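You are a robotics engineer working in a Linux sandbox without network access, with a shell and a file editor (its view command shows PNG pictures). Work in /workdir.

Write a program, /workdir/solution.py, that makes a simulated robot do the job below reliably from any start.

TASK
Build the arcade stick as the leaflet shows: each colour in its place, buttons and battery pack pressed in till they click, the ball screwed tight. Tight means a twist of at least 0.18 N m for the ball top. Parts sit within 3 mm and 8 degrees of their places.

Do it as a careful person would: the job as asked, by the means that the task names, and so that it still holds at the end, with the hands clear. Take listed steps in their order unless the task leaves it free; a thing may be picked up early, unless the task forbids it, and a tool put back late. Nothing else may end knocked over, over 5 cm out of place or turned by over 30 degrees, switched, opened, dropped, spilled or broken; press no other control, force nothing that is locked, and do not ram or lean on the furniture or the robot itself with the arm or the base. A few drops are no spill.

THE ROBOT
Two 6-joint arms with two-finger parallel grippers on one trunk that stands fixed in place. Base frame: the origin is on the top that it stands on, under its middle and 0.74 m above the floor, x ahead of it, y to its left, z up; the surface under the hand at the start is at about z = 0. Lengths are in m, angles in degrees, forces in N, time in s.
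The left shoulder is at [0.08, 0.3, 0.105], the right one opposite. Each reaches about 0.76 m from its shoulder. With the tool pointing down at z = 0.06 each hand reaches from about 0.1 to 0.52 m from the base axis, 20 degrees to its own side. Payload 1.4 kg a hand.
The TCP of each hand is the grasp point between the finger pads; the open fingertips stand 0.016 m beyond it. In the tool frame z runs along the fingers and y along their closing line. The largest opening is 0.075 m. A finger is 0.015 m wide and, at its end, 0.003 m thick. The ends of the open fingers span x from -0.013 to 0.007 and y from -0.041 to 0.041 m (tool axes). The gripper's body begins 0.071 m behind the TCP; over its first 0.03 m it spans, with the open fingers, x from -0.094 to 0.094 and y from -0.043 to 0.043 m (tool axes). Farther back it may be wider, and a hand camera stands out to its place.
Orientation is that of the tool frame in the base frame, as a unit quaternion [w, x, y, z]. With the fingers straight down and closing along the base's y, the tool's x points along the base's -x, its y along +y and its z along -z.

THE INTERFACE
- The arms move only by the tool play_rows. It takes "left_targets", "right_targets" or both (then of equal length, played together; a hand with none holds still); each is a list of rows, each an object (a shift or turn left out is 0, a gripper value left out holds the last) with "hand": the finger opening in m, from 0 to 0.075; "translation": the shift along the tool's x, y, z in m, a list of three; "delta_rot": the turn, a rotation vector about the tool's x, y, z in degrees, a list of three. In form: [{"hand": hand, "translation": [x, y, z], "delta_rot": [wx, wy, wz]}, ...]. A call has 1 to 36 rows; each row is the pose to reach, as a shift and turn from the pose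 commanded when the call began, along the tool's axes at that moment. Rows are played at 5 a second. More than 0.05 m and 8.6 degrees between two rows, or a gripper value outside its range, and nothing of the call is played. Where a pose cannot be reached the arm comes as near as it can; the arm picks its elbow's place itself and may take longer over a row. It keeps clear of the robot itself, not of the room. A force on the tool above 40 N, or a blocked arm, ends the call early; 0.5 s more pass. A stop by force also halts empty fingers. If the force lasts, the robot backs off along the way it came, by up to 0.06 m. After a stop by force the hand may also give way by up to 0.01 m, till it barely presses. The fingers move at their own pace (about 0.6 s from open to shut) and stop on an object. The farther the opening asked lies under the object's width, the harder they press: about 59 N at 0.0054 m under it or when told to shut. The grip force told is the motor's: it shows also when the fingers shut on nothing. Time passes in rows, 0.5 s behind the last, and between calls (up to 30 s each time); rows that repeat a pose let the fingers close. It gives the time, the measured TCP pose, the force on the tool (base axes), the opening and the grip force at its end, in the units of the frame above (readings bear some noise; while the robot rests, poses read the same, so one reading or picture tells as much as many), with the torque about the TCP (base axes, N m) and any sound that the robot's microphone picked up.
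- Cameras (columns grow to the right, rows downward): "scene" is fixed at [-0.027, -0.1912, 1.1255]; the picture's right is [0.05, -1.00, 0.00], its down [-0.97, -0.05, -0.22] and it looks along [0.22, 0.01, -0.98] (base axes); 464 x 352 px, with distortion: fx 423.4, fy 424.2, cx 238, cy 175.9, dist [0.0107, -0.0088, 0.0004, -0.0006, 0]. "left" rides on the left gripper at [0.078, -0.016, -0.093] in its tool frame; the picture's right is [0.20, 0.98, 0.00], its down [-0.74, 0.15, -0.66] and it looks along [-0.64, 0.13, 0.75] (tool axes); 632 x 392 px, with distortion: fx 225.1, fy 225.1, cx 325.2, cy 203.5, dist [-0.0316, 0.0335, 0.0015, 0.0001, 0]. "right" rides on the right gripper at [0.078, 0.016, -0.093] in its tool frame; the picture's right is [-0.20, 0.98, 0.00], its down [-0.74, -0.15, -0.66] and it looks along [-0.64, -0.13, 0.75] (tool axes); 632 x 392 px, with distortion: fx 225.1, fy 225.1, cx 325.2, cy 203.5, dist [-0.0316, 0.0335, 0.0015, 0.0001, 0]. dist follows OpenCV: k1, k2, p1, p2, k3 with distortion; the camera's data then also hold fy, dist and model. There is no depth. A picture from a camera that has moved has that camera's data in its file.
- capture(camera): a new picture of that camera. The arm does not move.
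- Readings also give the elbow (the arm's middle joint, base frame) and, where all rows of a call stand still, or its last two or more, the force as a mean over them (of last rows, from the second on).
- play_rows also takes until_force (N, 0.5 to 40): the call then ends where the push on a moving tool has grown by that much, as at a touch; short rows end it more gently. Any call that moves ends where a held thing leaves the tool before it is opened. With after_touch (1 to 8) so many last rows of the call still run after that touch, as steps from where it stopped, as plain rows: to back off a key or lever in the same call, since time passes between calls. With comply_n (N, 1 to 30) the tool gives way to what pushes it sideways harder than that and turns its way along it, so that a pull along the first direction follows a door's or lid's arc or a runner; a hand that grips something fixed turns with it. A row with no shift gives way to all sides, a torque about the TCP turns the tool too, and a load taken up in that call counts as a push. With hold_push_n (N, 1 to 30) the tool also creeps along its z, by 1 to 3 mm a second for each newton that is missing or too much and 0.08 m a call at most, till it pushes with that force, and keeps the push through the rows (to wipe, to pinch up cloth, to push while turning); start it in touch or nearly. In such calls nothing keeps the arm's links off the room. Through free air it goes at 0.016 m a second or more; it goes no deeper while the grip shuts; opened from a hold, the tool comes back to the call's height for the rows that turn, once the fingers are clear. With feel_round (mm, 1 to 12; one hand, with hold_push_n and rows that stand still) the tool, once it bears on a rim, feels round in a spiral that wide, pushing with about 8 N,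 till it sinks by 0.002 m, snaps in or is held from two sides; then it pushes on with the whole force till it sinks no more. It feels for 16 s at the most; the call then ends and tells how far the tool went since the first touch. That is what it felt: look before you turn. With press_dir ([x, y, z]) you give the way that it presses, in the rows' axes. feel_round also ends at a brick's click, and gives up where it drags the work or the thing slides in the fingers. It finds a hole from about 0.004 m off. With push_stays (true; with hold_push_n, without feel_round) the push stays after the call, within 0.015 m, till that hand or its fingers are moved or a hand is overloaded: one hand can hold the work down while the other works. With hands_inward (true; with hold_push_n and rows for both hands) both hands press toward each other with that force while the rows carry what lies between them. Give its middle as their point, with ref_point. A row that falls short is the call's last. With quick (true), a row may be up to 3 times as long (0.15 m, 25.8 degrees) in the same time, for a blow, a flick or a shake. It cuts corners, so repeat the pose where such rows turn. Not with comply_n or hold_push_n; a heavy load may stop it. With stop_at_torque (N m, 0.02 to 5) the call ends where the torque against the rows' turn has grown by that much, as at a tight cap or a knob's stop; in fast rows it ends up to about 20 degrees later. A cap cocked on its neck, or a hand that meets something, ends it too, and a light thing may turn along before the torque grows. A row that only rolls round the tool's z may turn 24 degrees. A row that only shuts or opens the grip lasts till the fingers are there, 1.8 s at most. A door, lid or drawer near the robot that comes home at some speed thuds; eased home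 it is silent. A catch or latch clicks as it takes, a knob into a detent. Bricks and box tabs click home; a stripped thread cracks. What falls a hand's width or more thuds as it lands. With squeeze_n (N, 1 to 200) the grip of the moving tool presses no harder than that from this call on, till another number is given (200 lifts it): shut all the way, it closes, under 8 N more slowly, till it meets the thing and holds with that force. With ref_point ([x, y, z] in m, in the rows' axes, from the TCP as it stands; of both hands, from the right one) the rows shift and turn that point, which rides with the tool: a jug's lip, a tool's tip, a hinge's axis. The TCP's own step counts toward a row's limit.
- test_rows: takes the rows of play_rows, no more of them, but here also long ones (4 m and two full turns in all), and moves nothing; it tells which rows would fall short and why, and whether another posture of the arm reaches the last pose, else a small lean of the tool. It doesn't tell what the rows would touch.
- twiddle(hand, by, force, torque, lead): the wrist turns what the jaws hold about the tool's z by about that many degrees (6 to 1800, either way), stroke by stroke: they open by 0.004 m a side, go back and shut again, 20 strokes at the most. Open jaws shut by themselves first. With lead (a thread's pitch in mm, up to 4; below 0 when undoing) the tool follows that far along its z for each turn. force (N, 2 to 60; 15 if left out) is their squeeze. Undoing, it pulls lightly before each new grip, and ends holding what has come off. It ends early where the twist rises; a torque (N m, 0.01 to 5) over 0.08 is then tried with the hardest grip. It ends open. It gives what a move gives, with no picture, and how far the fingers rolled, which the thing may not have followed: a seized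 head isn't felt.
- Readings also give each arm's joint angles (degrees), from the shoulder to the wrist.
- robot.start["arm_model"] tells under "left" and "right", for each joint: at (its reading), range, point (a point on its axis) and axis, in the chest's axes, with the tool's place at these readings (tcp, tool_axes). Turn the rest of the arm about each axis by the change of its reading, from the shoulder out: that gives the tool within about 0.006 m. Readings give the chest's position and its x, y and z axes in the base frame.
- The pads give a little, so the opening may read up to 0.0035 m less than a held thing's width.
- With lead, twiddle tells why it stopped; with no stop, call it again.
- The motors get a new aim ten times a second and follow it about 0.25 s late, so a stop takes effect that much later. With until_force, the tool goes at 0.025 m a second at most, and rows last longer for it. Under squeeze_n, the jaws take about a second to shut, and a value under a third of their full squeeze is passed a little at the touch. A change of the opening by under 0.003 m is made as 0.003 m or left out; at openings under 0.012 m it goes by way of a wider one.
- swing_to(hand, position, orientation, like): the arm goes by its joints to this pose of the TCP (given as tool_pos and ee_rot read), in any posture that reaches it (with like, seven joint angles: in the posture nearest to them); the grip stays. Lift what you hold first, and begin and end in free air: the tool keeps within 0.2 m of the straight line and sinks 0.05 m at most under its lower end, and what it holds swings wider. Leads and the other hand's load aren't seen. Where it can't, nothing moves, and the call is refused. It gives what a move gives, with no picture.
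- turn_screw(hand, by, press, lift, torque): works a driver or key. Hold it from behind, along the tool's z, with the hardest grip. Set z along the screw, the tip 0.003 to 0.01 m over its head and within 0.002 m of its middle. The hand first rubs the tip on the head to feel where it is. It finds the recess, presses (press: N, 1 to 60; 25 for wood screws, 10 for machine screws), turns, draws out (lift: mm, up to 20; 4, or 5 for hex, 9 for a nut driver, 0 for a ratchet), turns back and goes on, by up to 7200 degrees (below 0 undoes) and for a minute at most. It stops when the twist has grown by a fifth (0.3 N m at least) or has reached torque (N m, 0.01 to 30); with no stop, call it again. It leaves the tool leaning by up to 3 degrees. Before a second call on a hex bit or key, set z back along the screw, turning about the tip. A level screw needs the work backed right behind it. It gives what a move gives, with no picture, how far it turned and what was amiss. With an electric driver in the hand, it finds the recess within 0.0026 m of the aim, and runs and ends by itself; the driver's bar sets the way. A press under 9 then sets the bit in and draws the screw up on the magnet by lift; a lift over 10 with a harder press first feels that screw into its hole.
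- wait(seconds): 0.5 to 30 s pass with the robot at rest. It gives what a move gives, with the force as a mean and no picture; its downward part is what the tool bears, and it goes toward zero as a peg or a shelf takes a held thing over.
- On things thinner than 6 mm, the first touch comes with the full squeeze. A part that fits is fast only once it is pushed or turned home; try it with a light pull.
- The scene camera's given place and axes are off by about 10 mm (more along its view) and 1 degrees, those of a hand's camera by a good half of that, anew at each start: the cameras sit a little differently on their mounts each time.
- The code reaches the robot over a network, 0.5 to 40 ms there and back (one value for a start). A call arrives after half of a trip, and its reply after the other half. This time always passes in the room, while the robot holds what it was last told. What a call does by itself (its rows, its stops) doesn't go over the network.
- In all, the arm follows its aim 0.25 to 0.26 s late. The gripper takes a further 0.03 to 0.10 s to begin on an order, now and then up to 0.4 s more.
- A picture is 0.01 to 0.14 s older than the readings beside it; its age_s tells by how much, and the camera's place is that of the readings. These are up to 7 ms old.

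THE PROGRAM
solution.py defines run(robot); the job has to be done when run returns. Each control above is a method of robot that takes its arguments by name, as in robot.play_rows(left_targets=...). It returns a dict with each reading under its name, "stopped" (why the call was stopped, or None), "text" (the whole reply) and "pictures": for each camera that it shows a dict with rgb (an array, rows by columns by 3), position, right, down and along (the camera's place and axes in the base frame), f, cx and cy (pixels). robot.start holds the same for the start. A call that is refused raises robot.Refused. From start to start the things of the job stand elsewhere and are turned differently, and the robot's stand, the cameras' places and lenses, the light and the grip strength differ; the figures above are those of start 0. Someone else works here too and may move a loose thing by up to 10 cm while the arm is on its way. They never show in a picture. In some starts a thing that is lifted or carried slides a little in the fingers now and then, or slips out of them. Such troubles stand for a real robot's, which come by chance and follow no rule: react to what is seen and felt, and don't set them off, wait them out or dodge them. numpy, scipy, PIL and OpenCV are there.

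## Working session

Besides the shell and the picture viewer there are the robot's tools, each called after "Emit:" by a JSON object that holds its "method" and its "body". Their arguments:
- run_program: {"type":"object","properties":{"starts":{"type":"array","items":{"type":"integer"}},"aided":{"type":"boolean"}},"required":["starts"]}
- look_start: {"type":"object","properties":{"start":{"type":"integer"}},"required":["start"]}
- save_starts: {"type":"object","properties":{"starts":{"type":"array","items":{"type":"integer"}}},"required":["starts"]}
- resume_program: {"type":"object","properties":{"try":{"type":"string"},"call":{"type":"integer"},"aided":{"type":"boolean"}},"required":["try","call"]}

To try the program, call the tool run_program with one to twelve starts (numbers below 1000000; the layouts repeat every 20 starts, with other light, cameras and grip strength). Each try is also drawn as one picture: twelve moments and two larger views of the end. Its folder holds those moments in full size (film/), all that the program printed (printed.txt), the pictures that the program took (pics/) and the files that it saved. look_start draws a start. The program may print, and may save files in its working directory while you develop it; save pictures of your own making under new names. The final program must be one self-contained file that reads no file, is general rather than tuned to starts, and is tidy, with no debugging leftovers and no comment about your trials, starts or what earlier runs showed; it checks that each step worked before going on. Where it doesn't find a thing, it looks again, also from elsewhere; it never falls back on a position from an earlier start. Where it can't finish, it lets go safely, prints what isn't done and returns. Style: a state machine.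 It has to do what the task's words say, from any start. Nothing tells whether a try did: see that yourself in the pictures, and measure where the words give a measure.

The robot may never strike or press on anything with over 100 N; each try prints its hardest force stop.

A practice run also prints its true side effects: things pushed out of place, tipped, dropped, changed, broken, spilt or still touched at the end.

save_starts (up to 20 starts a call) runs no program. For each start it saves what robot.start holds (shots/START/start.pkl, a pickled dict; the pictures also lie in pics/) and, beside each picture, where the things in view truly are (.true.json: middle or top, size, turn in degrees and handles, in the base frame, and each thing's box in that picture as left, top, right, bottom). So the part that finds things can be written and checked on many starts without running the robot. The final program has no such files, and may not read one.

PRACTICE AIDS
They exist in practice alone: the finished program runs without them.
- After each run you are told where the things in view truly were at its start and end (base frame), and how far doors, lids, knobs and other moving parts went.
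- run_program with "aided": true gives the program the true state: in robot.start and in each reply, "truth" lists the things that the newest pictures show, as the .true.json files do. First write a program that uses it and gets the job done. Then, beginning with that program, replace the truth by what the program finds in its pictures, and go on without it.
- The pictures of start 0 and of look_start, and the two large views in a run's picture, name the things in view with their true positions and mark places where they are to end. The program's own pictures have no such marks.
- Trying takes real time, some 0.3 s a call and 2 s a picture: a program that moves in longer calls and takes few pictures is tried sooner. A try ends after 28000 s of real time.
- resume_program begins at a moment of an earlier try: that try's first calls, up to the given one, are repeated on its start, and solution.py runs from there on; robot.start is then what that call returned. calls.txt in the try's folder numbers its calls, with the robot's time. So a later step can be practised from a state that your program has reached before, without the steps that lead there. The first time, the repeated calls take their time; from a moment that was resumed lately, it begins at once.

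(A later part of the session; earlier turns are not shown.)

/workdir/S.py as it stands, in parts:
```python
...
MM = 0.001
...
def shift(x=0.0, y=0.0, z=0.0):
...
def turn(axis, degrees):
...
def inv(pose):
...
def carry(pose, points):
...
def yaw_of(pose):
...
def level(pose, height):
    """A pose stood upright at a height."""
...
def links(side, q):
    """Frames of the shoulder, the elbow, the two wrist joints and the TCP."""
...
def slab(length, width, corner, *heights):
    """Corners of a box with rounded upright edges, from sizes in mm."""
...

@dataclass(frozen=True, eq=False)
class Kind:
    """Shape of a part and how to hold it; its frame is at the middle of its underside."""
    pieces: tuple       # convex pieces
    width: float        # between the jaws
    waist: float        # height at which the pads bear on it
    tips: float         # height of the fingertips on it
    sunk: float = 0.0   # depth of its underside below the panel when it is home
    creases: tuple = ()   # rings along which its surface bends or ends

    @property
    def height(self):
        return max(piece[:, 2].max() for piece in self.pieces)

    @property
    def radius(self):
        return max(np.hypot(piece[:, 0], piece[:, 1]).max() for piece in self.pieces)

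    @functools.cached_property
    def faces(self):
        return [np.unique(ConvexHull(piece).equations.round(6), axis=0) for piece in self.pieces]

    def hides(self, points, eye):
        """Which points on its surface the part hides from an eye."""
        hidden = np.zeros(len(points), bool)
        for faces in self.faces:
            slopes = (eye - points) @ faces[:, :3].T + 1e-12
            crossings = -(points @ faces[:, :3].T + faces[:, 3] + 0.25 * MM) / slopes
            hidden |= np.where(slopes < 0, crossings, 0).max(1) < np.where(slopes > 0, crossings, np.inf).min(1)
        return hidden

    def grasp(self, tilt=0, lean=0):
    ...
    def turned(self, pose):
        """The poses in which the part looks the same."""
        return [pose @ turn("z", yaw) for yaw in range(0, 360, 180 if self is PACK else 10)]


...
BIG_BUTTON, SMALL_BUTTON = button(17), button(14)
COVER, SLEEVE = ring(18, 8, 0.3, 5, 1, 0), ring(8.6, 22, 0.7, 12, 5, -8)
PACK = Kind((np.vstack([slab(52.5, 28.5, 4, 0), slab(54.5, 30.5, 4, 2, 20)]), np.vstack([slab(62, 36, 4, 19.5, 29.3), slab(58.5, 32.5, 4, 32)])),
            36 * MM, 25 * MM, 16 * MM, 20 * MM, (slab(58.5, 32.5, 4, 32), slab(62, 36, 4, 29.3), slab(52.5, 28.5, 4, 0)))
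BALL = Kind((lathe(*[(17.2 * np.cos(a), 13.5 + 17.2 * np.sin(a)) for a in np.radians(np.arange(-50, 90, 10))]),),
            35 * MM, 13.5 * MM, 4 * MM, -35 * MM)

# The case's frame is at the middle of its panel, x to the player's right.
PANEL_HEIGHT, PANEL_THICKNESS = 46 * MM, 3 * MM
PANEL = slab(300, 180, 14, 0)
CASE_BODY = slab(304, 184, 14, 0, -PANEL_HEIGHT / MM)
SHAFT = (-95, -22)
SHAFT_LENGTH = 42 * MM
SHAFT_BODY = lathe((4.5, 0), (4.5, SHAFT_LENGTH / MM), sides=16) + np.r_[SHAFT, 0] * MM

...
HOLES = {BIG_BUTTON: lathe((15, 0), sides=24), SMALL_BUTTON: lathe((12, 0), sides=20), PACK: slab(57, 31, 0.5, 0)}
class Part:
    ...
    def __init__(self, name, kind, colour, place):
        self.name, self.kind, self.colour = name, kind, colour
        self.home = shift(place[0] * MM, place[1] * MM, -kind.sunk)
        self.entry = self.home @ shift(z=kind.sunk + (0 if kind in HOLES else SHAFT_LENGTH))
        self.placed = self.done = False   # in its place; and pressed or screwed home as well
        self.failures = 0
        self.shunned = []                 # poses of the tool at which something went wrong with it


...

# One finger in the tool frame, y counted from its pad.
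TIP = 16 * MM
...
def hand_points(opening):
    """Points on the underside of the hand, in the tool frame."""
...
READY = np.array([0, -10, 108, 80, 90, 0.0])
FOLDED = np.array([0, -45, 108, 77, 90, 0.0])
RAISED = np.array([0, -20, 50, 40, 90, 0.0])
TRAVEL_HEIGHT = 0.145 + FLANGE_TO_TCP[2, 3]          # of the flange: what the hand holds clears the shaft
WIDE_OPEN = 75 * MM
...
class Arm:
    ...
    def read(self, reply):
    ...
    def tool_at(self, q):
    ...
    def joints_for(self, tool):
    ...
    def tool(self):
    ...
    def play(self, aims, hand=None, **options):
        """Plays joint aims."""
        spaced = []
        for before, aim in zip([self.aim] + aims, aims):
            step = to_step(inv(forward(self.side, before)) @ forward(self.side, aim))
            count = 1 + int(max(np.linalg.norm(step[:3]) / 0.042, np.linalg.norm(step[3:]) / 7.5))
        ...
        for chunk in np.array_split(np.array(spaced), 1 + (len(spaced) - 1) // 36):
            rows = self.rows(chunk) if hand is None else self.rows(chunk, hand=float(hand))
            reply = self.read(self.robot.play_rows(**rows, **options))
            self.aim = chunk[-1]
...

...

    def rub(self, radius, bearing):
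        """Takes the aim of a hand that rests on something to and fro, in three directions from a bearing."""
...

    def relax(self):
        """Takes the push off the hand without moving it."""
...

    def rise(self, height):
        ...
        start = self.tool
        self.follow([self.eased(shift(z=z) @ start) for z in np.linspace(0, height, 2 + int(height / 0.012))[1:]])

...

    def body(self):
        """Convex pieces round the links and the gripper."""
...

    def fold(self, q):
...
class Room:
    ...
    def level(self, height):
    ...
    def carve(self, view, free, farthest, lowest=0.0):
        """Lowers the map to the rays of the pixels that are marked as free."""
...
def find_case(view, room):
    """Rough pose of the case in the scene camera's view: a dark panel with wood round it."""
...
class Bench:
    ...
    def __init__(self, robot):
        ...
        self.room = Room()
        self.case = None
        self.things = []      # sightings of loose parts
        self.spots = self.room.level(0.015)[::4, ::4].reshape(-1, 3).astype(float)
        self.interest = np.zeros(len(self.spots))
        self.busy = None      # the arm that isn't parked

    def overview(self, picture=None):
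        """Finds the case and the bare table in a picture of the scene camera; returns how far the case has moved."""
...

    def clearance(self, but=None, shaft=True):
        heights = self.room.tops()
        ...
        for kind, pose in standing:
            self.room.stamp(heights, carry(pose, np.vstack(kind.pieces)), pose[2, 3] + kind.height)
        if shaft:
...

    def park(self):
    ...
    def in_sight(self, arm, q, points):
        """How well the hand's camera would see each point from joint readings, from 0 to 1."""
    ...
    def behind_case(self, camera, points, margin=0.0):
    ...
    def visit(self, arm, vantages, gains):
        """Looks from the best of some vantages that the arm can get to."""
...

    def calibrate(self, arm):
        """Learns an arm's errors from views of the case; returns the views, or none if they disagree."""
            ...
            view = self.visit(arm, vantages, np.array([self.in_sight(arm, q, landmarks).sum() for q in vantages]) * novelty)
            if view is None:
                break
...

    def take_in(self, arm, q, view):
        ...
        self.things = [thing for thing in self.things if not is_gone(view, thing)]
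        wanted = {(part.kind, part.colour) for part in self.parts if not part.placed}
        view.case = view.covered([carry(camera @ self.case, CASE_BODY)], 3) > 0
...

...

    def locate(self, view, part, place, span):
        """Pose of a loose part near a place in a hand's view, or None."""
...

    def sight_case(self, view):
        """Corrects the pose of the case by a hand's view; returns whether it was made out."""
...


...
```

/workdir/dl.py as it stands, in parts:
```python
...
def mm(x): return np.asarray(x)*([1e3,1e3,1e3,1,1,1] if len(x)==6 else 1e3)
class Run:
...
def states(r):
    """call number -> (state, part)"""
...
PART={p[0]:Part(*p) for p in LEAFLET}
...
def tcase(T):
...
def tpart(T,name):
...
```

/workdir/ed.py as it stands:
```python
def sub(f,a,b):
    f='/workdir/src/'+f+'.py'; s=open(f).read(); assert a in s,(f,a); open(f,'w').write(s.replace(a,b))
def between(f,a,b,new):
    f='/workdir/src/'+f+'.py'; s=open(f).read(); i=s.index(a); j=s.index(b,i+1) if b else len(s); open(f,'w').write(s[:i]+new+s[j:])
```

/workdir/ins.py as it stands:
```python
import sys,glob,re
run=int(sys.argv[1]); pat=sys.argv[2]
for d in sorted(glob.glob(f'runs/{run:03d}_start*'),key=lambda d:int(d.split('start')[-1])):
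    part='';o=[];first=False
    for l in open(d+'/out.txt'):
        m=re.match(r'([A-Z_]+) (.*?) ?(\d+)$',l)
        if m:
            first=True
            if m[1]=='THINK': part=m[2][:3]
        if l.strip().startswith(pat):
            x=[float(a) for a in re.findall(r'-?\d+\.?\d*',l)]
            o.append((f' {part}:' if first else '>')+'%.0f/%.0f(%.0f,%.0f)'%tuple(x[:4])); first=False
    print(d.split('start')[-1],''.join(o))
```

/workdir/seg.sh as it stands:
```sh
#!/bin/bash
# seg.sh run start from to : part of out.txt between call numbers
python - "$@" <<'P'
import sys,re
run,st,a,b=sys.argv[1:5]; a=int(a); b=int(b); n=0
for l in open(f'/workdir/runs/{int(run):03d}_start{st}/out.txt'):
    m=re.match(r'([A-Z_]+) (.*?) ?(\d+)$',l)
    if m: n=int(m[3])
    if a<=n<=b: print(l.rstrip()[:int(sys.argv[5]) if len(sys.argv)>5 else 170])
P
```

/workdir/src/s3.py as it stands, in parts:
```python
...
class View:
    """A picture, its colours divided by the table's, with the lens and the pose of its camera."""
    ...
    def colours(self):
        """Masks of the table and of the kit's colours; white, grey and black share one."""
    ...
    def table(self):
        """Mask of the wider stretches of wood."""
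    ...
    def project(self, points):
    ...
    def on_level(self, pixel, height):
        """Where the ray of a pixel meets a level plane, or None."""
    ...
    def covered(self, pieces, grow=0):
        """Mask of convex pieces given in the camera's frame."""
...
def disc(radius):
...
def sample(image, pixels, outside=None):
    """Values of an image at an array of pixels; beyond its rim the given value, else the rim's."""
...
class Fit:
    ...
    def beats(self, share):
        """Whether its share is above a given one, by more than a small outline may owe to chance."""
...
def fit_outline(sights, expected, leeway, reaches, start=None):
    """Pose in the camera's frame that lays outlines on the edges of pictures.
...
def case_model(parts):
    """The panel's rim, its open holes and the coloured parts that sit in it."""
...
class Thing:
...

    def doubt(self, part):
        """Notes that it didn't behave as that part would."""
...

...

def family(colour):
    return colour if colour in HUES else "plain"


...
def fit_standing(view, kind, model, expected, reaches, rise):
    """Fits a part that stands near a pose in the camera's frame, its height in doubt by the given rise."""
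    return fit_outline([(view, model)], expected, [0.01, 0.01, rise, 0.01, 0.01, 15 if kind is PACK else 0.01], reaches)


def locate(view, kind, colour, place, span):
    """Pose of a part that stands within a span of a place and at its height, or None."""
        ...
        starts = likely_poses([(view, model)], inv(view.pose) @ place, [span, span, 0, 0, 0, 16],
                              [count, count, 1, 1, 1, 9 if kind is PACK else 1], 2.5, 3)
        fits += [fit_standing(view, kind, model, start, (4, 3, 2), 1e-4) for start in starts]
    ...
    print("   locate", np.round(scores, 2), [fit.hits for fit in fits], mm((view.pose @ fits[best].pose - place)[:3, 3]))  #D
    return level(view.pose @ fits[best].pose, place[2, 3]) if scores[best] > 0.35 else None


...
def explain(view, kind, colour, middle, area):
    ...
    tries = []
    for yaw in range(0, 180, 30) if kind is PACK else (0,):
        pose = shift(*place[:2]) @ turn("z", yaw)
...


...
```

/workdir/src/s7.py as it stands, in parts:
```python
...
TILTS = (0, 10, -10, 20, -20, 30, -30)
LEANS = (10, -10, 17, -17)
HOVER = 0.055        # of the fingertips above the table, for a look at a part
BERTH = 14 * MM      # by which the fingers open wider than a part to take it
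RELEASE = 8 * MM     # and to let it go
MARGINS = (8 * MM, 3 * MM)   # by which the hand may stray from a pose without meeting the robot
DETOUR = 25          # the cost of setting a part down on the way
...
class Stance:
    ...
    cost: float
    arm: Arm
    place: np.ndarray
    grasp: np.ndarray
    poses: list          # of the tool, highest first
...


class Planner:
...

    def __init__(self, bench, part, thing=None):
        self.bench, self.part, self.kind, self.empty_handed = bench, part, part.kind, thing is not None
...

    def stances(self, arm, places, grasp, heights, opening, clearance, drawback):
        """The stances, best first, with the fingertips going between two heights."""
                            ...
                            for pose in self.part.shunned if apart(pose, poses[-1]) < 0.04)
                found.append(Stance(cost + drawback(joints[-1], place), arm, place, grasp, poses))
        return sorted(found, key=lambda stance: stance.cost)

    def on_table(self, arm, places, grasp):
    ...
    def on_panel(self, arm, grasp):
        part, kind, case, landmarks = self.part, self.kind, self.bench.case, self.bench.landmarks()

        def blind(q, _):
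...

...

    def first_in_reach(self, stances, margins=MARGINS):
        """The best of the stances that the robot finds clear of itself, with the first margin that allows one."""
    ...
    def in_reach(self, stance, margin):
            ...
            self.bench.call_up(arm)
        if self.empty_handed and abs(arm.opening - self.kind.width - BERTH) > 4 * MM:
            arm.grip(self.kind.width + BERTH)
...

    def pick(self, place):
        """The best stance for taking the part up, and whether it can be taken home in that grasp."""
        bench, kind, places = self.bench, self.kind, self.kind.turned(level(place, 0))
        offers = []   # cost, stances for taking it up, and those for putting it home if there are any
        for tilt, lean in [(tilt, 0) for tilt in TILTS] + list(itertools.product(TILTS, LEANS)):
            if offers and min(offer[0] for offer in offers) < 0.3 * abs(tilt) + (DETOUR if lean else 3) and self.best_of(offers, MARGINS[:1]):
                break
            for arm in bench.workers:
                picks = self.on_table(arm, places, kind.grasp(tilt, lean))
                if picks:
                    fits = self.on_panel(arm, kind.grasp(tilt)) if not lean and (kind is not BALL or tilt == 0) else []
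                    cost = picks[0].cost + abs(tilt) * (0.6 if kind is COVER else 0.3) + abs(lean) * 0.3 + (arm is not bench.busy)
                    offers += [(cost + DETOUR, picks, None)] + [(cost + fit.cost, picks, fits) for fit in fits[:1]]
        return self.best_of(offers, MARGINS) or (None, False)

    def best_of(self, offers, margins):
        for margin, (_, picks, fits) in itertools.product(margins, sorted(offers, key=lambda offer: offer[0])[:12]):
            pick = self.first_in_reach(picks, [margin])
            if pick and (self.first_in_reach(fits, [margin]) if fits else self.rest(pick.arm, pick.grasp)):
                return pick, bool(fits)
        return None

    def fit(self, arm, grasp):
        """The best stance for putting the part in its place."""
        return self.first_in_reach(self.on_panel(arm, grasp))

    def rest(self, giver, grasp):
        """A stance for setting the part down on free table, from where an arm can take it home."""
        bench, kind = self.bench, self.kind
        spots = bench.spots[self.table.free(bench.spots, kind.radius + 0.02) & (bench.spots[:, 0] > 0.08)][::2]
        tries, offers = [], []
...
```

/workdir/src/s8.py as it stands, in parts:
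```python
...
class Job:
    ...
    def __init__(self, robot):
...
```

```bash
cd /workdir && cat > trk.py <<'P'
from dl import *
import sys
r=Run(int(sys.argv[1]),int(sys.argv[2])); name=sys.argv[3]; a,b=int(sys.argv[4]),int(sys.argv[5]); S=dict((n,s) for n,s,_ in states(r))
for e in r.L:
    if 'r' in e and a<=e['n']<=b and e['call'] not in('test_rows',):
        T=e['r'].get('truth') or []; t=tpart(T,name); rr=e['r']; h=sys.argv[6] if len(sys.argv)>6 else 'right'
        try: C=tcase(T); rel=mm((inv(C@PART[name].home)@np.r_[t['centre'],1])[:3]).round()
        except Exception: rel=None
        if h+'_tool_pos' in rr: print(e['n'],e['call'][:4],mm(rr[h+'_tool_pos']),rr[h+'_opening'],rr[h+'_ft_force'],rel,t and t['tilt'],S.get(e['n'],''))
P
python trk.py 21 76 "green button" 160 198
```

```text
161 play [ 372.  -293.4   76.7] 0.0328 [-0.2, 0.7, 0.5] [-1. -0. 39.] 0 
163 play [ 372.  -296.2   73.7] 0.0328 [0.9, 0.2, 0.7] [ 2. -1. 36.] 0 INSERT
164 play [ 372.9 -295.9   64.8] 0.0328 [0.4, 3.0, 4.5] [ 2.  0. 27.] 1 
165 play [ 372.8 -294.8   64.8] 0.0328 [-0.7, 1.0, 0.7] [ 1.  0. 27.] 0 
166 play [ 373.4 -294.4   76.7] 0.0328 [0.2, -0.5, -0.6] [ 1.  1. 38.] 0 ALIGN
167 play [ 373.7 -295.1   79.8] 0.0328 [2.3, 1.4, 0.4] [ 1.  1. 41.] 1 
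169 play [ 371.  -295.7   74. ] 0.0328 [0.9, 0.8, 1.3] [ 1. -2. 36.] 0 
170 play [ 371.5 -296.3   73.5] 0.0328 [1.7, 0.6, -0.2] [ 2. -2. 35.] 0 
171 play [ 371.3 -296.7   74. ] 0.0328 [0.1, 0.2, -1.5] [ 2. -2. 36.] 0 
172 play [ 373.1 -295.3   75.6] 0.0328 [-0.3, 0.7, -0.7] [ 3.  0. 37.] 1 
173 play [ 373.2 -295.6   75.4] 0.0328 [2.2, 0.8, 0.6] [ 3.  0. 37.] 1 
174 play [ 370.6 -295.4   74.3] 0.0328 [2.0, -0.6, 0.5] [ 2. -2. 36.] 0 
175 play [ 373.2 -294.4   76. ] 0.0328 [2.9, -0.3, 1.3] [ 3.  0. 37.] 1 INSERT
176 play [ 372.1 -296.2   65.5] 0.0328 [-1.3, 1.1, 3.2] [ 2. -1. 28.] 0 
177 play [ 372.  -295.5   65.8] 0.0328 [0.0, -0.2, 0.7] [ 2. -1. 28.] 0 
178 play [ 372.1 -295.7   75.6] 0.0328 [-0.9, 0.9, -1.7] [ 2.  0. 37.] 0 ALIGN
179 play [ 372.4 -295.9   79.2] 0.0328 [-0.9, -0.6, -0.7] [ 2.  0. 41.] 0 
181 play [ 372.2 -296.6   74.5] 0.0328 [-0.8, 0.4, 0.9] [ 3. -1. 37.] 0 
182 play [ 368.  -298.1   70. ] 0.0328 [-0.9, 0.4, -0.6] [ 4. -5. 32.] 1 
183 play [ 372.3 -297.6   73.2] 0.0328 [0.4, 0.1, -1.5] [ 4. -1. 35.] 0 
184 play [ 373.7 -297.8   75.7] 0.0328 [2.2, 0.6, -0.7] [ 4.  1. 38.] 1 
185 play [ 371.7 -298.    73.4] 0.0328 [0.3, 0.7, 0.7] [ 4. -1. 36.] 0 INSERT
186 play [ 371.7 -298.1   67. ] 0.0328 [1.5, 1.1, 7.2] [ 5. -1. 29.] 0 
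187 play [ 371.6 -297.8   67.4] 0.0328 [-0.8, 0.5, 1.6] [ 5. -1. 29.] 0 
188 play [ 372.  -297.9   76.4] 0.0328 [-0.1, -0.2, -1.8] [ 5. -1. 38.] 0 ALIGN
189 play [ 370.9 -298.1   78.1] 0.0328 [2.3, 0.2, -0.8] [ 4. -2. 40.] 0 
191 play [ 371.2 -294.2   73. ] 0.0328 [-1.9, -0.3, 0.6] [ 1. -2. 35.] 0 
192 play [ 371.9 -292.7   73. ] 0.0328 [-0.6, -1.2, -1.8] [ 1. -1. 35.] 0 
193 play [ 373.  -293.9   73.9] 0.0328 [0.9, 0.4, -0.7] [ 1.  0. 35.] 0 
194 play [ 372.5 -292.6   75.4] 0.0328 [0.5, 0.0, -0.8] [ 1.  0. 37.] 0 
195 play [ 371.7 -292.9   74.4] 0.0328 [-0.4, -0.6, 1.6] [ 1. -1. 36.] 0 INSERT
196 play [ 371.9 -293.6   61.2] 0.0328 [0.3, 0.0, 0.8] [ 1. -1. 24.] 0 LET_GO
197 play [ 371.9 -293.6   60.2] 0.0416 [1.5, 0.7, 2.5] [ 1. -1. 16.] 0 
198 play [ 372.  -294.1   88.5] 0.0416 [-0.1, 0.0, -1.0] [ 1. -1. 16.] 0 PRESS
```

```bash
cd /workdir && ./seg.sh 21 63 572 660 120 | grep -v "^!!\|does not" | head -60;  python trk.py 21 63 "dust cover" 583 590 left;  python trk.py 21 63 "dust cover" 583 590 right | head -3
```

```text
TAKE  572
   locate [0.9  0.21 0.9  0.89 0.29 0.4 ] [115, 27, 115, 114, 38, 51] [-0.11 -0.06 -0.01]
   take [ 0.55  0.41 -0.24 -0.05  0.05  0.05]
   opening 34.8
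BRING  578
   held [ 0.51  0.16  0.25 -0.    0.05 -0.  ] 69 0.81
   case [-0.46  0.52  1.1   0.23  0.24 -0.39] 231 0.91
ALIGN  582
   held [-0.14  0.09  0.2  -0.01  0.09 -0.  ] 68 0.8
   case [-0.59  0.91 -0.44 -0.    0.15  0.11] 230 0.9
   align [ 0.06  0.32  0.15 -0.02 -0.01  0.27] 585
INSERT  585
   insert gap -0.4 push 0.8 [ 0.87 -0.16  0.45 -0.31  0.19 -0.09]
   insert gap 6.9 push 3.8 [-0.25  0.37 -6.84  0.12  0.07 -0.09]
   insert gap 6.9 push 7.2 [ 0.27 -0.12 -6.95  0.2  -0.07  0.37]
   insert gap 6.8 push 8.2 [ 0.16  0.58 -6.74  0.15  0.19  0.27]
   insert gap 6.6 push 7.9 [ 0.05  0.27 -6.66  0.14 -0.29  0.26]
   insert gap 6.1 push 7.7 [-0.31  0.57 -6.11  0.87  0.22  0.38]
ALIGN  593
   held [ 0.6   0.19 -0.03 -0.04  0.19 -0.  ] 71 0.85
   case [-0.25 -1.05  0.6   0.03  0.02  0.07] 234 0.91
   align [0.61 0.34 0.92 0.01 0.55 0.09] 596
INSERT  596
   insert gap -1.1 push -0.7 [ 1.6  -0.05  1.07 -0.24 -0.34 -0.18]
   insert gap 5.8 push 5.2 [ 1.58 -0.19 -5.81  0.15 -0.21 -0.04]
   insert gap 5.9 push 7.4 [ 1.5  -0.49 -5.89  0.24  0.12  0.08]
   insert gap 5.8 push 6.8 [ 1.3   0.27 -5.81  0.1   0.04  0.19]
   insert gap 5.8 push 6.7 [ 0.64  0.36 -5.8   0.29 -0.13 -0.03]
   insert gap 5.7 push 8.0 [ 0.51  0.85 -5.68  0.7   0.11  0.19]
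ALIGN  604
   held [-0.02  0.19  0.13 -0.03  0.13 -0.  ] 70 0.83
   case [ 0.23  0.09 -0.59 -0.09  0.11 -0.11] 234 0.91
   align [ 0.73  0.12  1.   -0.02 -0.04 -0.03] 609
INSERT  609
   insert gap 7.3 push 8.8 [ 1.8   0.04 -7.29 -0.06  0.21 -0.03]
ALIGN  612
   held [-2.09  0.2   0.09 -0.02  0.09  0.  ] 69 0.82
   case [ 0.8   0.07  0.28  0.07 -0.26  0.08] 236 0.9
   align [-0.47 -0.3  -0.52  0.17 -0.19  0.15] 617
INSERT  617
   insert gap -1.6 push 0.6 [ 1.87  1.03  1.67 -0.33  0.55 -0.05]
   insert gap 1.0 push 2.2 [ 0.77  0.06 -1.03 -0.09  0.12 -0.06]
   insert gap 1.0 push 2.5 [ 0.77 -0.18 -1.05  0.02  0.09  0.16]
LET_GO  620
CHOOSE  623
THINK sleeve 623
  plan left True tilt 0 lean 0 cost 1.4 yaw -110 [ 34.  32.  88.  61.  88. -77.] [389.02 106.31]
APPROACH  626
   locate [0.88 0.07 0.06 0.95 0.06 0.  ] [146, 28, 25, 157, 57, 54] [ 3.7   4.63 -0.01]
STRADDLE  629
   locate [0.9  0.17 0.23 0.98 0.36 0.37] [148, 31, 39, 162, 67, 61] [-0.14 -0.44 -0.02]
   table 0.2 push 7.1
TAKE  633
   locate [0.76 0.29 0.29 0.9  0.38 0.6 ] [124, 45, 42, 147, 53, 99] [-0.5  -1.31 -0.01]
   take [ 0.67 -0.17 -0.69 -0.11 -0.05 -0.04]
   opening 16.5
BRING  641
   held [-0.14 -0.01 -0.14 -0.01  0.04  0.  ] 42 0.7
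   case [-0.11 -0.43  0.11 -0.34  0.26 -0.07] 277 0.87
ALIGN  645
583 play [225.3  74.6 113.9] 0.0348 [-1.2, 0.6, 0.5] [-0. -2. 54.] 0 
585 play [226.8  74.7 109.9] 0.0348 [1.8, -2.1, 0.9] [-0.  0. 49.] 1 INSERT
586 play [225.8  74.8  97.6] 0.0348 [0.1, 1.1, 0.8] [-1.  0. 37.] 1 
587 play [227.   74.6  93.9] 0.0345 [1.4, -1.4, 3.8] [-0.  0. 34.] 0 
588 play [226.3  74.5  94. ] 0.0345 [1.0, -1.3, 7.2] [-0.  0. 34.] 1 
589 play [226.8  75.   93.8] 0.0345 [1.6, -1.9, 8.2] [-1.  1. 34.] 1 
590 play [226.7  74.7  93.7] 0.0345 [1.6, -1.2, 7.9] [-0.  1. 34.] 1 
583 play [ 303.4 -302.6  637.1] 0.0006 [0.0, 0.1, 0.6] [-0. -2. 54.] 0 
585 play [ 303.4 -302.5  637.1] 0.0006 [0.2, -0.3, 0.3] [-0.  0. 49.] 1 INSERT
586 play [ 303.4 -302.5  637.1] 0.0006 [0.1, 0.6, 0.3] [-1.  0. 37.] 1 
```

```bash
cd /workdir && for r in 15 21; do python ins.py $r insert | sed -E 's/\([^)]*\)//g; s/ (red|yel|gre|blu|ora|whi|pur|pin|bat|sel|sta):[^ ]*//g' | cut -c1-230; done
```

```text
40  dus:-1/1>1/1>-2/1 sle:-1/1>0/-0>-0/1 bal:1/5
41  dus:-1/1>7/9>-5/1>-1/0 sle:0/1>4/7>4/3>-5/-1>0/0 bal:0/3
42  dus:7/5 dus:8/5 dus:8/4 dus:-1/1>7/3>-0/1>-1/1 sle:8/3 sle:8/6 sle:8/4 sle:7/4 sle:7/5 sle:8/5 sle:7/5 sle:7/6 sle:7/1 sle:6/9 sle:2/1>6/3>4/1>3/0>-0/0 bal:6/3 bal:4/4 bal:6/4 bal:5/2 bal:5/3 bal:6/2 bal:4/3 bal:7/2 bal:7/4 ba
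43 
44  dus:2/-0>3/2>-3/4 sle:-1/1>2/1>-1/3 bal:1/5
45  dus:-2/1>0/0>0/1 sle:-1/0>7/10>7/10>7/10>-3/-0>-0/1 bal:1/1
46  dus:-0/1>0/1>0/1 sle:-0/1>0/1>-0/2 bal:2/4
47  dus:1/1>6/9>6/8>6/7>5/9>5/8 dus:-0/1>6/9>6/8>6/7>6/9>6/8 dus:-1/1>6/10>6/8>6/9>6/8>6/8 dus:0/1>6/10>6/8>6/8>-5/-0>-0/0 sle:-1/1>0/0>-2/4 bal:-0/3
48  dus:0/1>0/1>-1/2 sle:-0/1>0/2>-0/0 bal:1/4
49  dus:-0/1>0/2>-1/-0 sle:-1/1>4/6>4/4>4/4>4/3>-3/0>1/-0 bal:2/1
51  dus:-1/0>6/9>5/8>5/8>-4/1>2/1 sle:-3/-1>6/8>6/9>6/9>5/9>5/8 sle:0/1>4/7>-6/0>-1/1 bal:0/3
53  dus:-2/0>-0/0>-0/0 sle:-1/1>-1/0>1/1 bal:1/3
62  dus:-2/0>7/4>2/-0>-1/0 sle:-2/-1>5/4>5/3>0/1>1/1 bal:1/1
63  dus:-0/1>7/4>7/7>7/8>7/8>6/8 dus:-1/-1>6/5>6/7>6/7>6/7>6/8 dus:7/9 dus:-2/1>1/2>1/2 sle:1/2>-2/2>-0/1 bal:1/2
67  dus:-0/1>7/10>6/5>6/9>-5/-1>0/2 sle:-0/1>-0/2>-2/1 bal:-0/2
71  dus:-1/1>7/9>7/8>7/10>-5/1>-2/0 sle:-3/-0>5/6>-6/1>-1/1 bal:-0/4
72  dus:1/1>6/7>-4/-0>-0/2 sle:-2/1>0/0>-1/2 bal:0/4
73  dus:-3/0>6/6>5/7>5/7>5/8>5/7 dus:-0/1>-0/1>0/0 sle:-1/1>6/8>-7/1>-2/-0 bal:1/1
74  dus:0/1>6/9>-3/0>1/1 sle:-0/1>6/8>-1/1>2/1 bal:1/5
75  dus:-1/1>6/7>-2/-1>3/2 sle:-0/0>6/9>6/7>-4/-1>-0/1 bal:1/5
76  dus:-0/1>6/7>-1/0>-3/2 sle:-0/-0>-1/0>1/2 bal:-0/4
77  dus:-0/2>6/8>-2/1>-0/1 sle:-1/1>4/8>4/5>4/7>4/4>-4/0>0/0 bal:1/1
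78  dus:-0/0>6/6>5/5>-3/-0>2/1 sle:-0/2>6/10>1/1>-1/0 bal:0/3
79 
```

```bash
cd /workdir && cp -r src src_021 && python - <<'P'
from ed import *
# ---- kinds
sub('s2','''    creases: tuple = ()   # rings along which its surface bends or ends

    @property
    def height(self):
        return max(piece[:, 2].max() for piece in self.pieces)

    @property
    def radius(self):
        return max(np.hypot(piece[:, 0], piece[:, 1]).max() for piece in self.pieces)
''','''    creases: tuple = ()   # rings along which its surface bends or ends
    symmetry: int = ROUND   # the turn after which it looks the same
    tumble: float = 0.0     # the turn about its y by which it has fallen over

    @functools.cached_property
    def corners(self):
        return np.vstack(self.pieces)

    @property
    def height(self):
        return self.corners[:, 2].max()

    @property
    def radius(self):
        return np.hypot(*self.corners[:, :2].T).max()
''')
sub('s2','''@dataclass(frozen=True, eq=False)
class Kind:''','''ROUND = 10   # the step in which a round part's yaws are tried


@dataclass(frozen=True, eq=False)
class Kind:''')
sub('s2','''range(0, 360, 180 if self is PACK else 10)]
''','''range(0, 360, self.symmetry)]

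    def resting(self, rotation):
        """Pose of the part when it is turned about its waist and touches the table."""
        pose = rotation @ shift(z=-self.waist)
        return shift(z=-carry(pose, self.corners)[:, 2].min()) @ pose

    def toppled(self, tumble, symmetry, yaw=0):
        """The shape that the part has when it has fallen over."""
        pose = self.resting(turn("y", tumble) @ turn("z", yaw))
        pieces, creases = (tuple(carry(pose, points) for points in group) for group in (self.pieces, self.creases))
        waist = carry(pose, np.array([0, 0, self.waist]))[2]
        return Kind(pieces, np.ptp(np.vstack(pieces)[:, 1]), waist, max(waist - 8 * MM, MM), 0, creases, symmetry, tumble)

    def righted(self, grasp):
        """A grasp with the part turned as nearly upright as the hand's body allows above the table."""
        points = hand_points(round(self.width + BERTH, 3))
        grasps = [self.resting(turn("y", angle - self.tumble)) @ grasp for angle in sorted(range(-60, 181, 3), key=abs)]
        return next((tool for tool in grasps if tool[2, 2] < 0 and carry(tool, points[points[:, 2] < -0.03])[:, 2].min() > 7 * MM), grasp)
''')
sub('s2','''slab(52.5, 28.5, 4, 0)))
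BALL''','''slab(52.5, 28.5, 4, 0)), 180)
BALL''')
sub('s2','''            35 * MM, 13.5 * MM, 4 * MM, -35 * MM)
''','''            35 * MM, 13.5 * MM, 4 * MM, -35 * MM)
TOPPLED = {kind: (kind.toppled(80, 360), kind.toppled(180, ROUND)) for kind in (BIG_BUTTON, SMALL_BUTTON)}
TOPPLED.update({PACK: (PACK.toppled(81, 360, 90), PACK.toppled(180, 180, 90)), SLEEVE: (SLEEVE.toppled(90, 180),)})
''')
sub('s2','''SHAFT_LENGTH = 42 * MM
''','''SHAFT_LENGTH, SHAFT_SHOULDER = 42 * MM, 31 * MM
''')
sub('s2','''        self.placed = self.done = False ''','''        self.shapes = (kind,) + TOPPLED.get(kind, ())
        self.placed = self.done = False ''')
sub('s2','''# One finger in the tool''','''BERTH = 13 * MM      # by which the fingers open wider than a part to take it
RELEASE = 8 * MM     # and to let it go

# One finger in the tool''')
sub('s7','''BERTH = 14 * MM      # by which the fingers open wider than a part to take it
RELEASE = 8 * MM     # and to let it go
''','')
sub('s2','BERTH = 13 * MM ','BERTH = 14 * MM ')
sub('s4','hand=float(hand))','hand=float(min(hand, WIDE_OPEN)))')
# ---- vision
sub('s3','15 if kind is PACK else 0.01]','0.01 if kind.symmetry == ROUND else 15]')
sub('s3','9 if kind is PACK else 1]','1 if kind.symmetry == ROUND else 9]')
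sub('s3','for yaw in range(0, 180, 30) if kind is PACK else (0,):','for yaw in range(0, kind.symmetry, 30):')
between('s3','    def doubt(self, part):','def family','''    def shape(self, part):
        """The part's shape, upright or toppled, that it is most like."""
        return max(part.shapes, key=lambda shape: self.votes[shape, part.colour])

    def doubt(self, part):
        """Notes that it didn't behave as that part would."""
        self.votes[self.shape(part), part.colour] *= 0.7
        self.worth *= 0.5

    def likeness(self, part):
        return self.votes[self.shape(part), part.colour] / max(self.votes.values())


''')
sub('s3','''def locate(view, kind, colour, place, span):''','''def locate(view, kind, colour, place, span, least=0.35):''')
sub('s3','if scores[best] > 0.35 else None','if scores[best] > least else None')
s=open('src/s3.py').read()
s+='''

def find_stray(view, case, parts, part):
    """Pose of a patch of a part's colour on the panel, its x along the patch, or None."""
    pose, shade = inv(view.pose) @ case, view.rgb[..., 1]
    seated = [carry(pose @ other.home, piece) for other in parts if other.placed for piece in other.kind.pieces]
    holes = [carry(pose, HOLES[other.kind] + np.r_[other.home[:2, 3], 0]) for other in parts if other.kind in HOLES]
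    panel = cv2.erode(view.covered([carry(pose, PANEL)]), disc(2)) > (view.covered(seated + [carry(pose, SHAFT_BODY)], 3) | view.hidden)
    bare = panel & (view.covered(holes, 2) == 0)
    if bare.sum() < 500:
        return None
    low, high = np.median(shade[bare]) * np.array({"white": (1.6, 99), "grey": (1.3, 99), "black": (0, 0.6)}.get(part.colour, (0, 99)))
    own = (panel & view.colours[family(part.colour)] & (shade > low) & (shade < high)).astype(np.uint8)
    _, labels = cv2.connectedComponents(cv2.morphologyEx(cv2.morphologyEx(own, cv2.MORPH_CLOSE, disc(1)), cv2.MORPH_OPEN, disc(2)))
    areas = np.bincount(labels[bare & (labels > 0)], minlength=1)
    pixels = np.argwhere(labels == areas.argmax())[::7, ::-1] if areas.any() else []
    points = np.array([point for pixel in pixels if (point := view.on_level(pixel, case[2, 3] + 0.4 * part.kind.height)) is not None])
    if len(points) < 5:
        return None
    along = np.linalg.svd(points - points.mean(0), full_matrices=False)[2][0]
    place = shift(*points.mean(0)[:2], case[2, 3]) @ turn("z", np.degrees(np.arctan2(along[1], along[0])))
    size = view.covered([carry(inv(view.pose) @ place, piece) for piece in part.kind.pieces]).sum()
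    print("   stray", mm(place[:3, 3]), areas.max(), size)  #D
    return place if 0.2 * size < areas.max() < 1.6 * size else None
'''
open('src/s3.py','w').write(s)
# ---- arms
sub('s4','''RAISED = np''','''FORWARD = np.array([0, 18, 70, 84, 90, 0.0])
RAISED = np''')
between('s4','    def body(self):','        cube =','''    def body(self, q):
        """Convex pieces round the links and the gripper."""
        frames = self.base @ np.array(links(self.side, q + self.offsets))
''')
between('s4','    def rub(self','    def relax','''    def rub(self, radius, bearing, ease):
        """Takes the aim of a hand that rests on something to and fro, in three directions from a bearing and eased upward."""
        middle = shift(z=ease) @ self.tool_at(self.aim)
        points = [turn("z", bearing + angle) @ shift(radius * share) for angle in (0, 60, 120) for share in (0.5, 1, 1, 0.5, 0, -0.5, -1, -1, -0.5, 0)]
        self.play([self.joints_for(shift(*point[:3, 3]) @ middle) for point in points] + [self.aim] * 3)

''')
# ---- bench
between('s6','    def overview(','    def clearance','''    def see_case(self, picture):
        """Maps the bare table in a picture of the scene camera; returns the fit of the case in it."""
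        view = self.scene = View(picture)
        view.hidden = self.shadow([(arm, arm.q) for arm in self.arms])
        self.room.carve(view, view.table(), 2)
        guesses = [find_case(view, self.room)] + [self.case] * (self.case is not None)
        fits = [fit_outline([(view, case_model(self.parts))], inv(view.pose) @ guess, [0.02, 0.02, 1e-4, 0.01, 0.01, 4], (8, 5, 3, 2)) for guess in guesses]
        fit = max(fits, key=lambda fit: fit.hits)
        print("overview", mm((view.pose @ fit.pose)[:2, 3]), round(yaw_of(view.pose @ fit.pose), 1), fit.hits, round(fit.share, 2))  #D
        if self.case is None or fit.beats(0.5):
            self.case = level(view.pose @ fit.pose, PANEL_HEIGHT)
        return fit

    def shadow(self, postures):
        """Mask of what arms at joint readings hide from the scene camera."""
        return self.scene.covered([carry(inv(self.scene.pose), piece) for arm, q in postures for piece in arm.body(q)], 2)

    def overview(self):
        """Takes the arms out of the scene camera's way and finds the case; returns how far it has moved."""
        self.park()
        before = self.case
        around = self.spots[np.linalg.norm(self.spots - before[:3, 3], axis=1) < 0.3]
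        pixels = self.scene.project(np.vstack([self.landmarks(), around[::8]]))
        choices = [list(zip(self.arms, pair)) for pair in itertools.product((FOLDED, READY, FORWARD), repeat=2)]
        for postures in sorted(choices, key=lambda choice: sample(self.shadow(choice), pixels, 0).sum() // 8)[:4]:
            for arm, q in postures:
                arm.fold(q)
            if self.see_case(self.robot.capture(camera="scene")["pictures"]["scene"]).beats(0.5):
                break
        return np.abs(carry(before, PANEL) - carry(self.case, PANEL)).max()

''')
sub('s6','''        self.case = None
        self.things = []      # sightings of loose parts
''','''        self.case = self.scene = None
        self.things = []      # sightings of loose parts
        self.upset = set()    # colours of the parts that may have fallen over
''')
sub('s6','''wanted = {(part.kind, part.colour) for part in self.parts if not part.placed}''',
'''wanted = {(shape, part.colour) for part in self.parts for shape in part.shapes
                  if not part.placed and (shape is part.kind or part.colour in self.upset)}''')
sub('s6','np.vstack(kind.pieces)','kind.corners')
between('s6','    def locate(self','    def sight_case','''    def locate(self, view, kind, colour, place, span):
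        """Pose of a loose part near a place in a hand's view, or None."""
        if self.behind_case(view.pose, place[None, :3, 3], kind.radius)[0]:
            view.hidden |= view.covered([carry(inv(view.pose) @ self.case, CASE_BODY)], 3)
        return locate(view, kind, colour, place, span)

''')
between('s6','    def calibrate(self, arm):','            if view is None:','''    def view_case(self, arm, used):
        """Looks at the case from a vantage unlike those already used."""
        vantages, landmarks = self.vantages(arm), self.landmarks()
        novelty = [np.prod([min(1, 0.2 + np.abs(q - other) @ [1, 1, 0, 0, 0, 0.6] / 70) for other in used]) for q in vantages]
        return self.visit(arm, vantages, np.array([self.in_sight(arm, q, landmarks).sum() for q in vantages]) * novelty)

    def calibrate(self, arm):
        """Learns an arm's errors from views of the case; returns the views, or none if they disagree."""
        views, sightings = [], []
        while len(views) < 8 and len(sightings) < 4:
            view = self.view_case(arm, [q for q, _ in views])
''')
P
sed -n 1,60p src/s7.py | head -5; grep -n "kind is PACK\|is PACK" src/s*.py
```

```text
# ---------------------------------------------------------------- planning

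TILTS = (0, 10, -10, 20, -20, 30, -30)
src/s7.py:119:            for drop in self.on_table(giver, places, grasp)[:3 if kind is PACK else 1]:
src/s7.py:120:                picks = self.on_table(taker, kind.turned(drop.place) if kind is PACK else places, kind.grasp(tilt))
```

```bash
cd /workdir && python - <<'P'
from ed import *
# ---- planner
sub('s7','''    arm: Arm
    place: np.ndarray''','''    arm: Arm
    kind: Kind
    place: np.ndarray''')
between('s7','    def __init__(self, bench, part, thing=None):','    def stances','''    def __init__(self, bench, part, kind, thing=None):
        self.bench, self.part, self.kind = bench, part, kind
        self.table, self.panel = bench.clearance(but=thing), bench.clearance(shaft=part.kind in HOLES)

''')
sub('s7','place), arm, place, grasp, poses))','place), arm, self.kind, place, grasp, poses))')
sub('s7','''        part, kind, case, landmarks = self.part, self.kind, self.bench.case, self.bench.landmarks()
''','''        part, kind, case, landmarks = self.part, self.part.kind, self.bench.case, self.bench.landmarks()
''')
sub('s7','if self.empty_handed and abs(','if arm is not self.bench.holder and abs(')
between('s7','    def pick(self, place):','    def best_of','''    def pick(self, place):
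        """The best stance for taking the part up, and whether it can be taken home in that grasp."""
        bench, kind, places = self.bench, self.kind, self.kind.turned(level(place, 0))
        offers = []   # cost, stances for taking it up, and those for putting it home if there are any
        for tilt, lean in [(tilt, 0) for tilt in TILTS] + list(itertools.product(TILTS, LEANS)):
            if offers and min(offer[0] for offer in offers) < 0.3 * abs(tilt) + (DETOUR if lean else 3) and self.best_of(offers, MARGINS[:1]):
                break
            for arm, flip in itertools.product(bench.workers, (0, 180) if kind.tumble else (0,)):
                grasp = turn("z", flip) @ kind.grasp(tilt, lean)
                picks = self.on_table(arm, places, grasp)
                if picks:
                    awkward = 30 + 60 * grasp[0, 2] if kind.tumble else abs(tilt) * (0.6 if kind is COVER else 0.3)
                    cost = picks[0].cost + awkward + abs(lean) * 0.3 + (arm is not bench.busy)
                    fits = [] if lean or kind.tumble or (kind is BALL and tilt) else self.on_panel(arm, grasp)
                    offers += [(cost + DETOUR, picks, None)] + [(cost + fit.cost, picks, fits) for fit in fits[:1]]
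        return self.best_of(offers, MARGINS) or (None, False)

    def salvage(self, place):
        """The best stance for taking the part off the panel."""
        heights, places = PANEL_HEIGHT + np.array([HOVER, 0.005]), self.kind.turned(level(place, 0))
        stances = [stance for arm in self.bench.workers for tilt in TILTS[:5] for stance in self.stances(
            arm, places, self.kind.grasp(tilt), heights, self.kind.width + WIDE_BERTH, self.table, lambda *_: 0.3 * abs(tilt))]
        return self.first_in_reach(sorted(stances, key=lambda stance: stance.cost))

''')
sub('s7','self.rest(pick.arm, pick.grasp)','self.rest(pick.arm, self.kind.righted(pick.grasp))')
sub('s7','''        bench, kind = self.bench, self.kind
        spots''','''        bench, kind = self.bench, self.part.kind
        spots''')
sub('s2','''RELEASE = 8 * MM     # and to let it go
''','''WIDE_BERTH = 20 * MM   # if it is only roughly known
RELEASE = 8 * MM     # and to let it go
''')
sub('s6','''        self.busy = None      # the arm that isn't parked
''','''        self.busy = None      # the arm that isn't parked
        self.holder = None    # the arm that has a part
''')
sub('s4','2 + int(height / 0.012)','2 + int(abs(height) / 0.012)')
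P
sed -i 's/if arm is not self.bench.holder and abs(/if not self.bench.holding and abs(/' src/s7.py
python - <<'P'
from ed import *
sub('s6','''        self.holder = None    # the arm that has a part
''','''        self.holding = False  # whether that arm has a part
''')
P
grep -n "self.held *=\|self.held,.*=\|, self.held.*= " src/s8.py
```

```text
22:        self.held = None       # the part's pose in the tool frame while a hand has it
193:            self.held, self.gripped, self.misses, arm.heard_snap = held, arm.opening, 0, False
213:        self.held, self.place, self.goal = None, arm.tool, None
234:        self.place, self.held, self.goal = level(arm.tool @ self.held, 0), None, None
254:                self.held = self.held @ from_step(to_step(inv(self.held) @ arm.mount @ fit.pose) * [1, 0, 1, 0, 1, 0])
284:        self.held = self.held @ shift((0, 0, 2 * MM, -2 * MM)[self.misses % 4])
306:                    self.held = self.held @ shift(z=depth * MM - gap)
316:        self.held, self.goal = None, arm.tool
```

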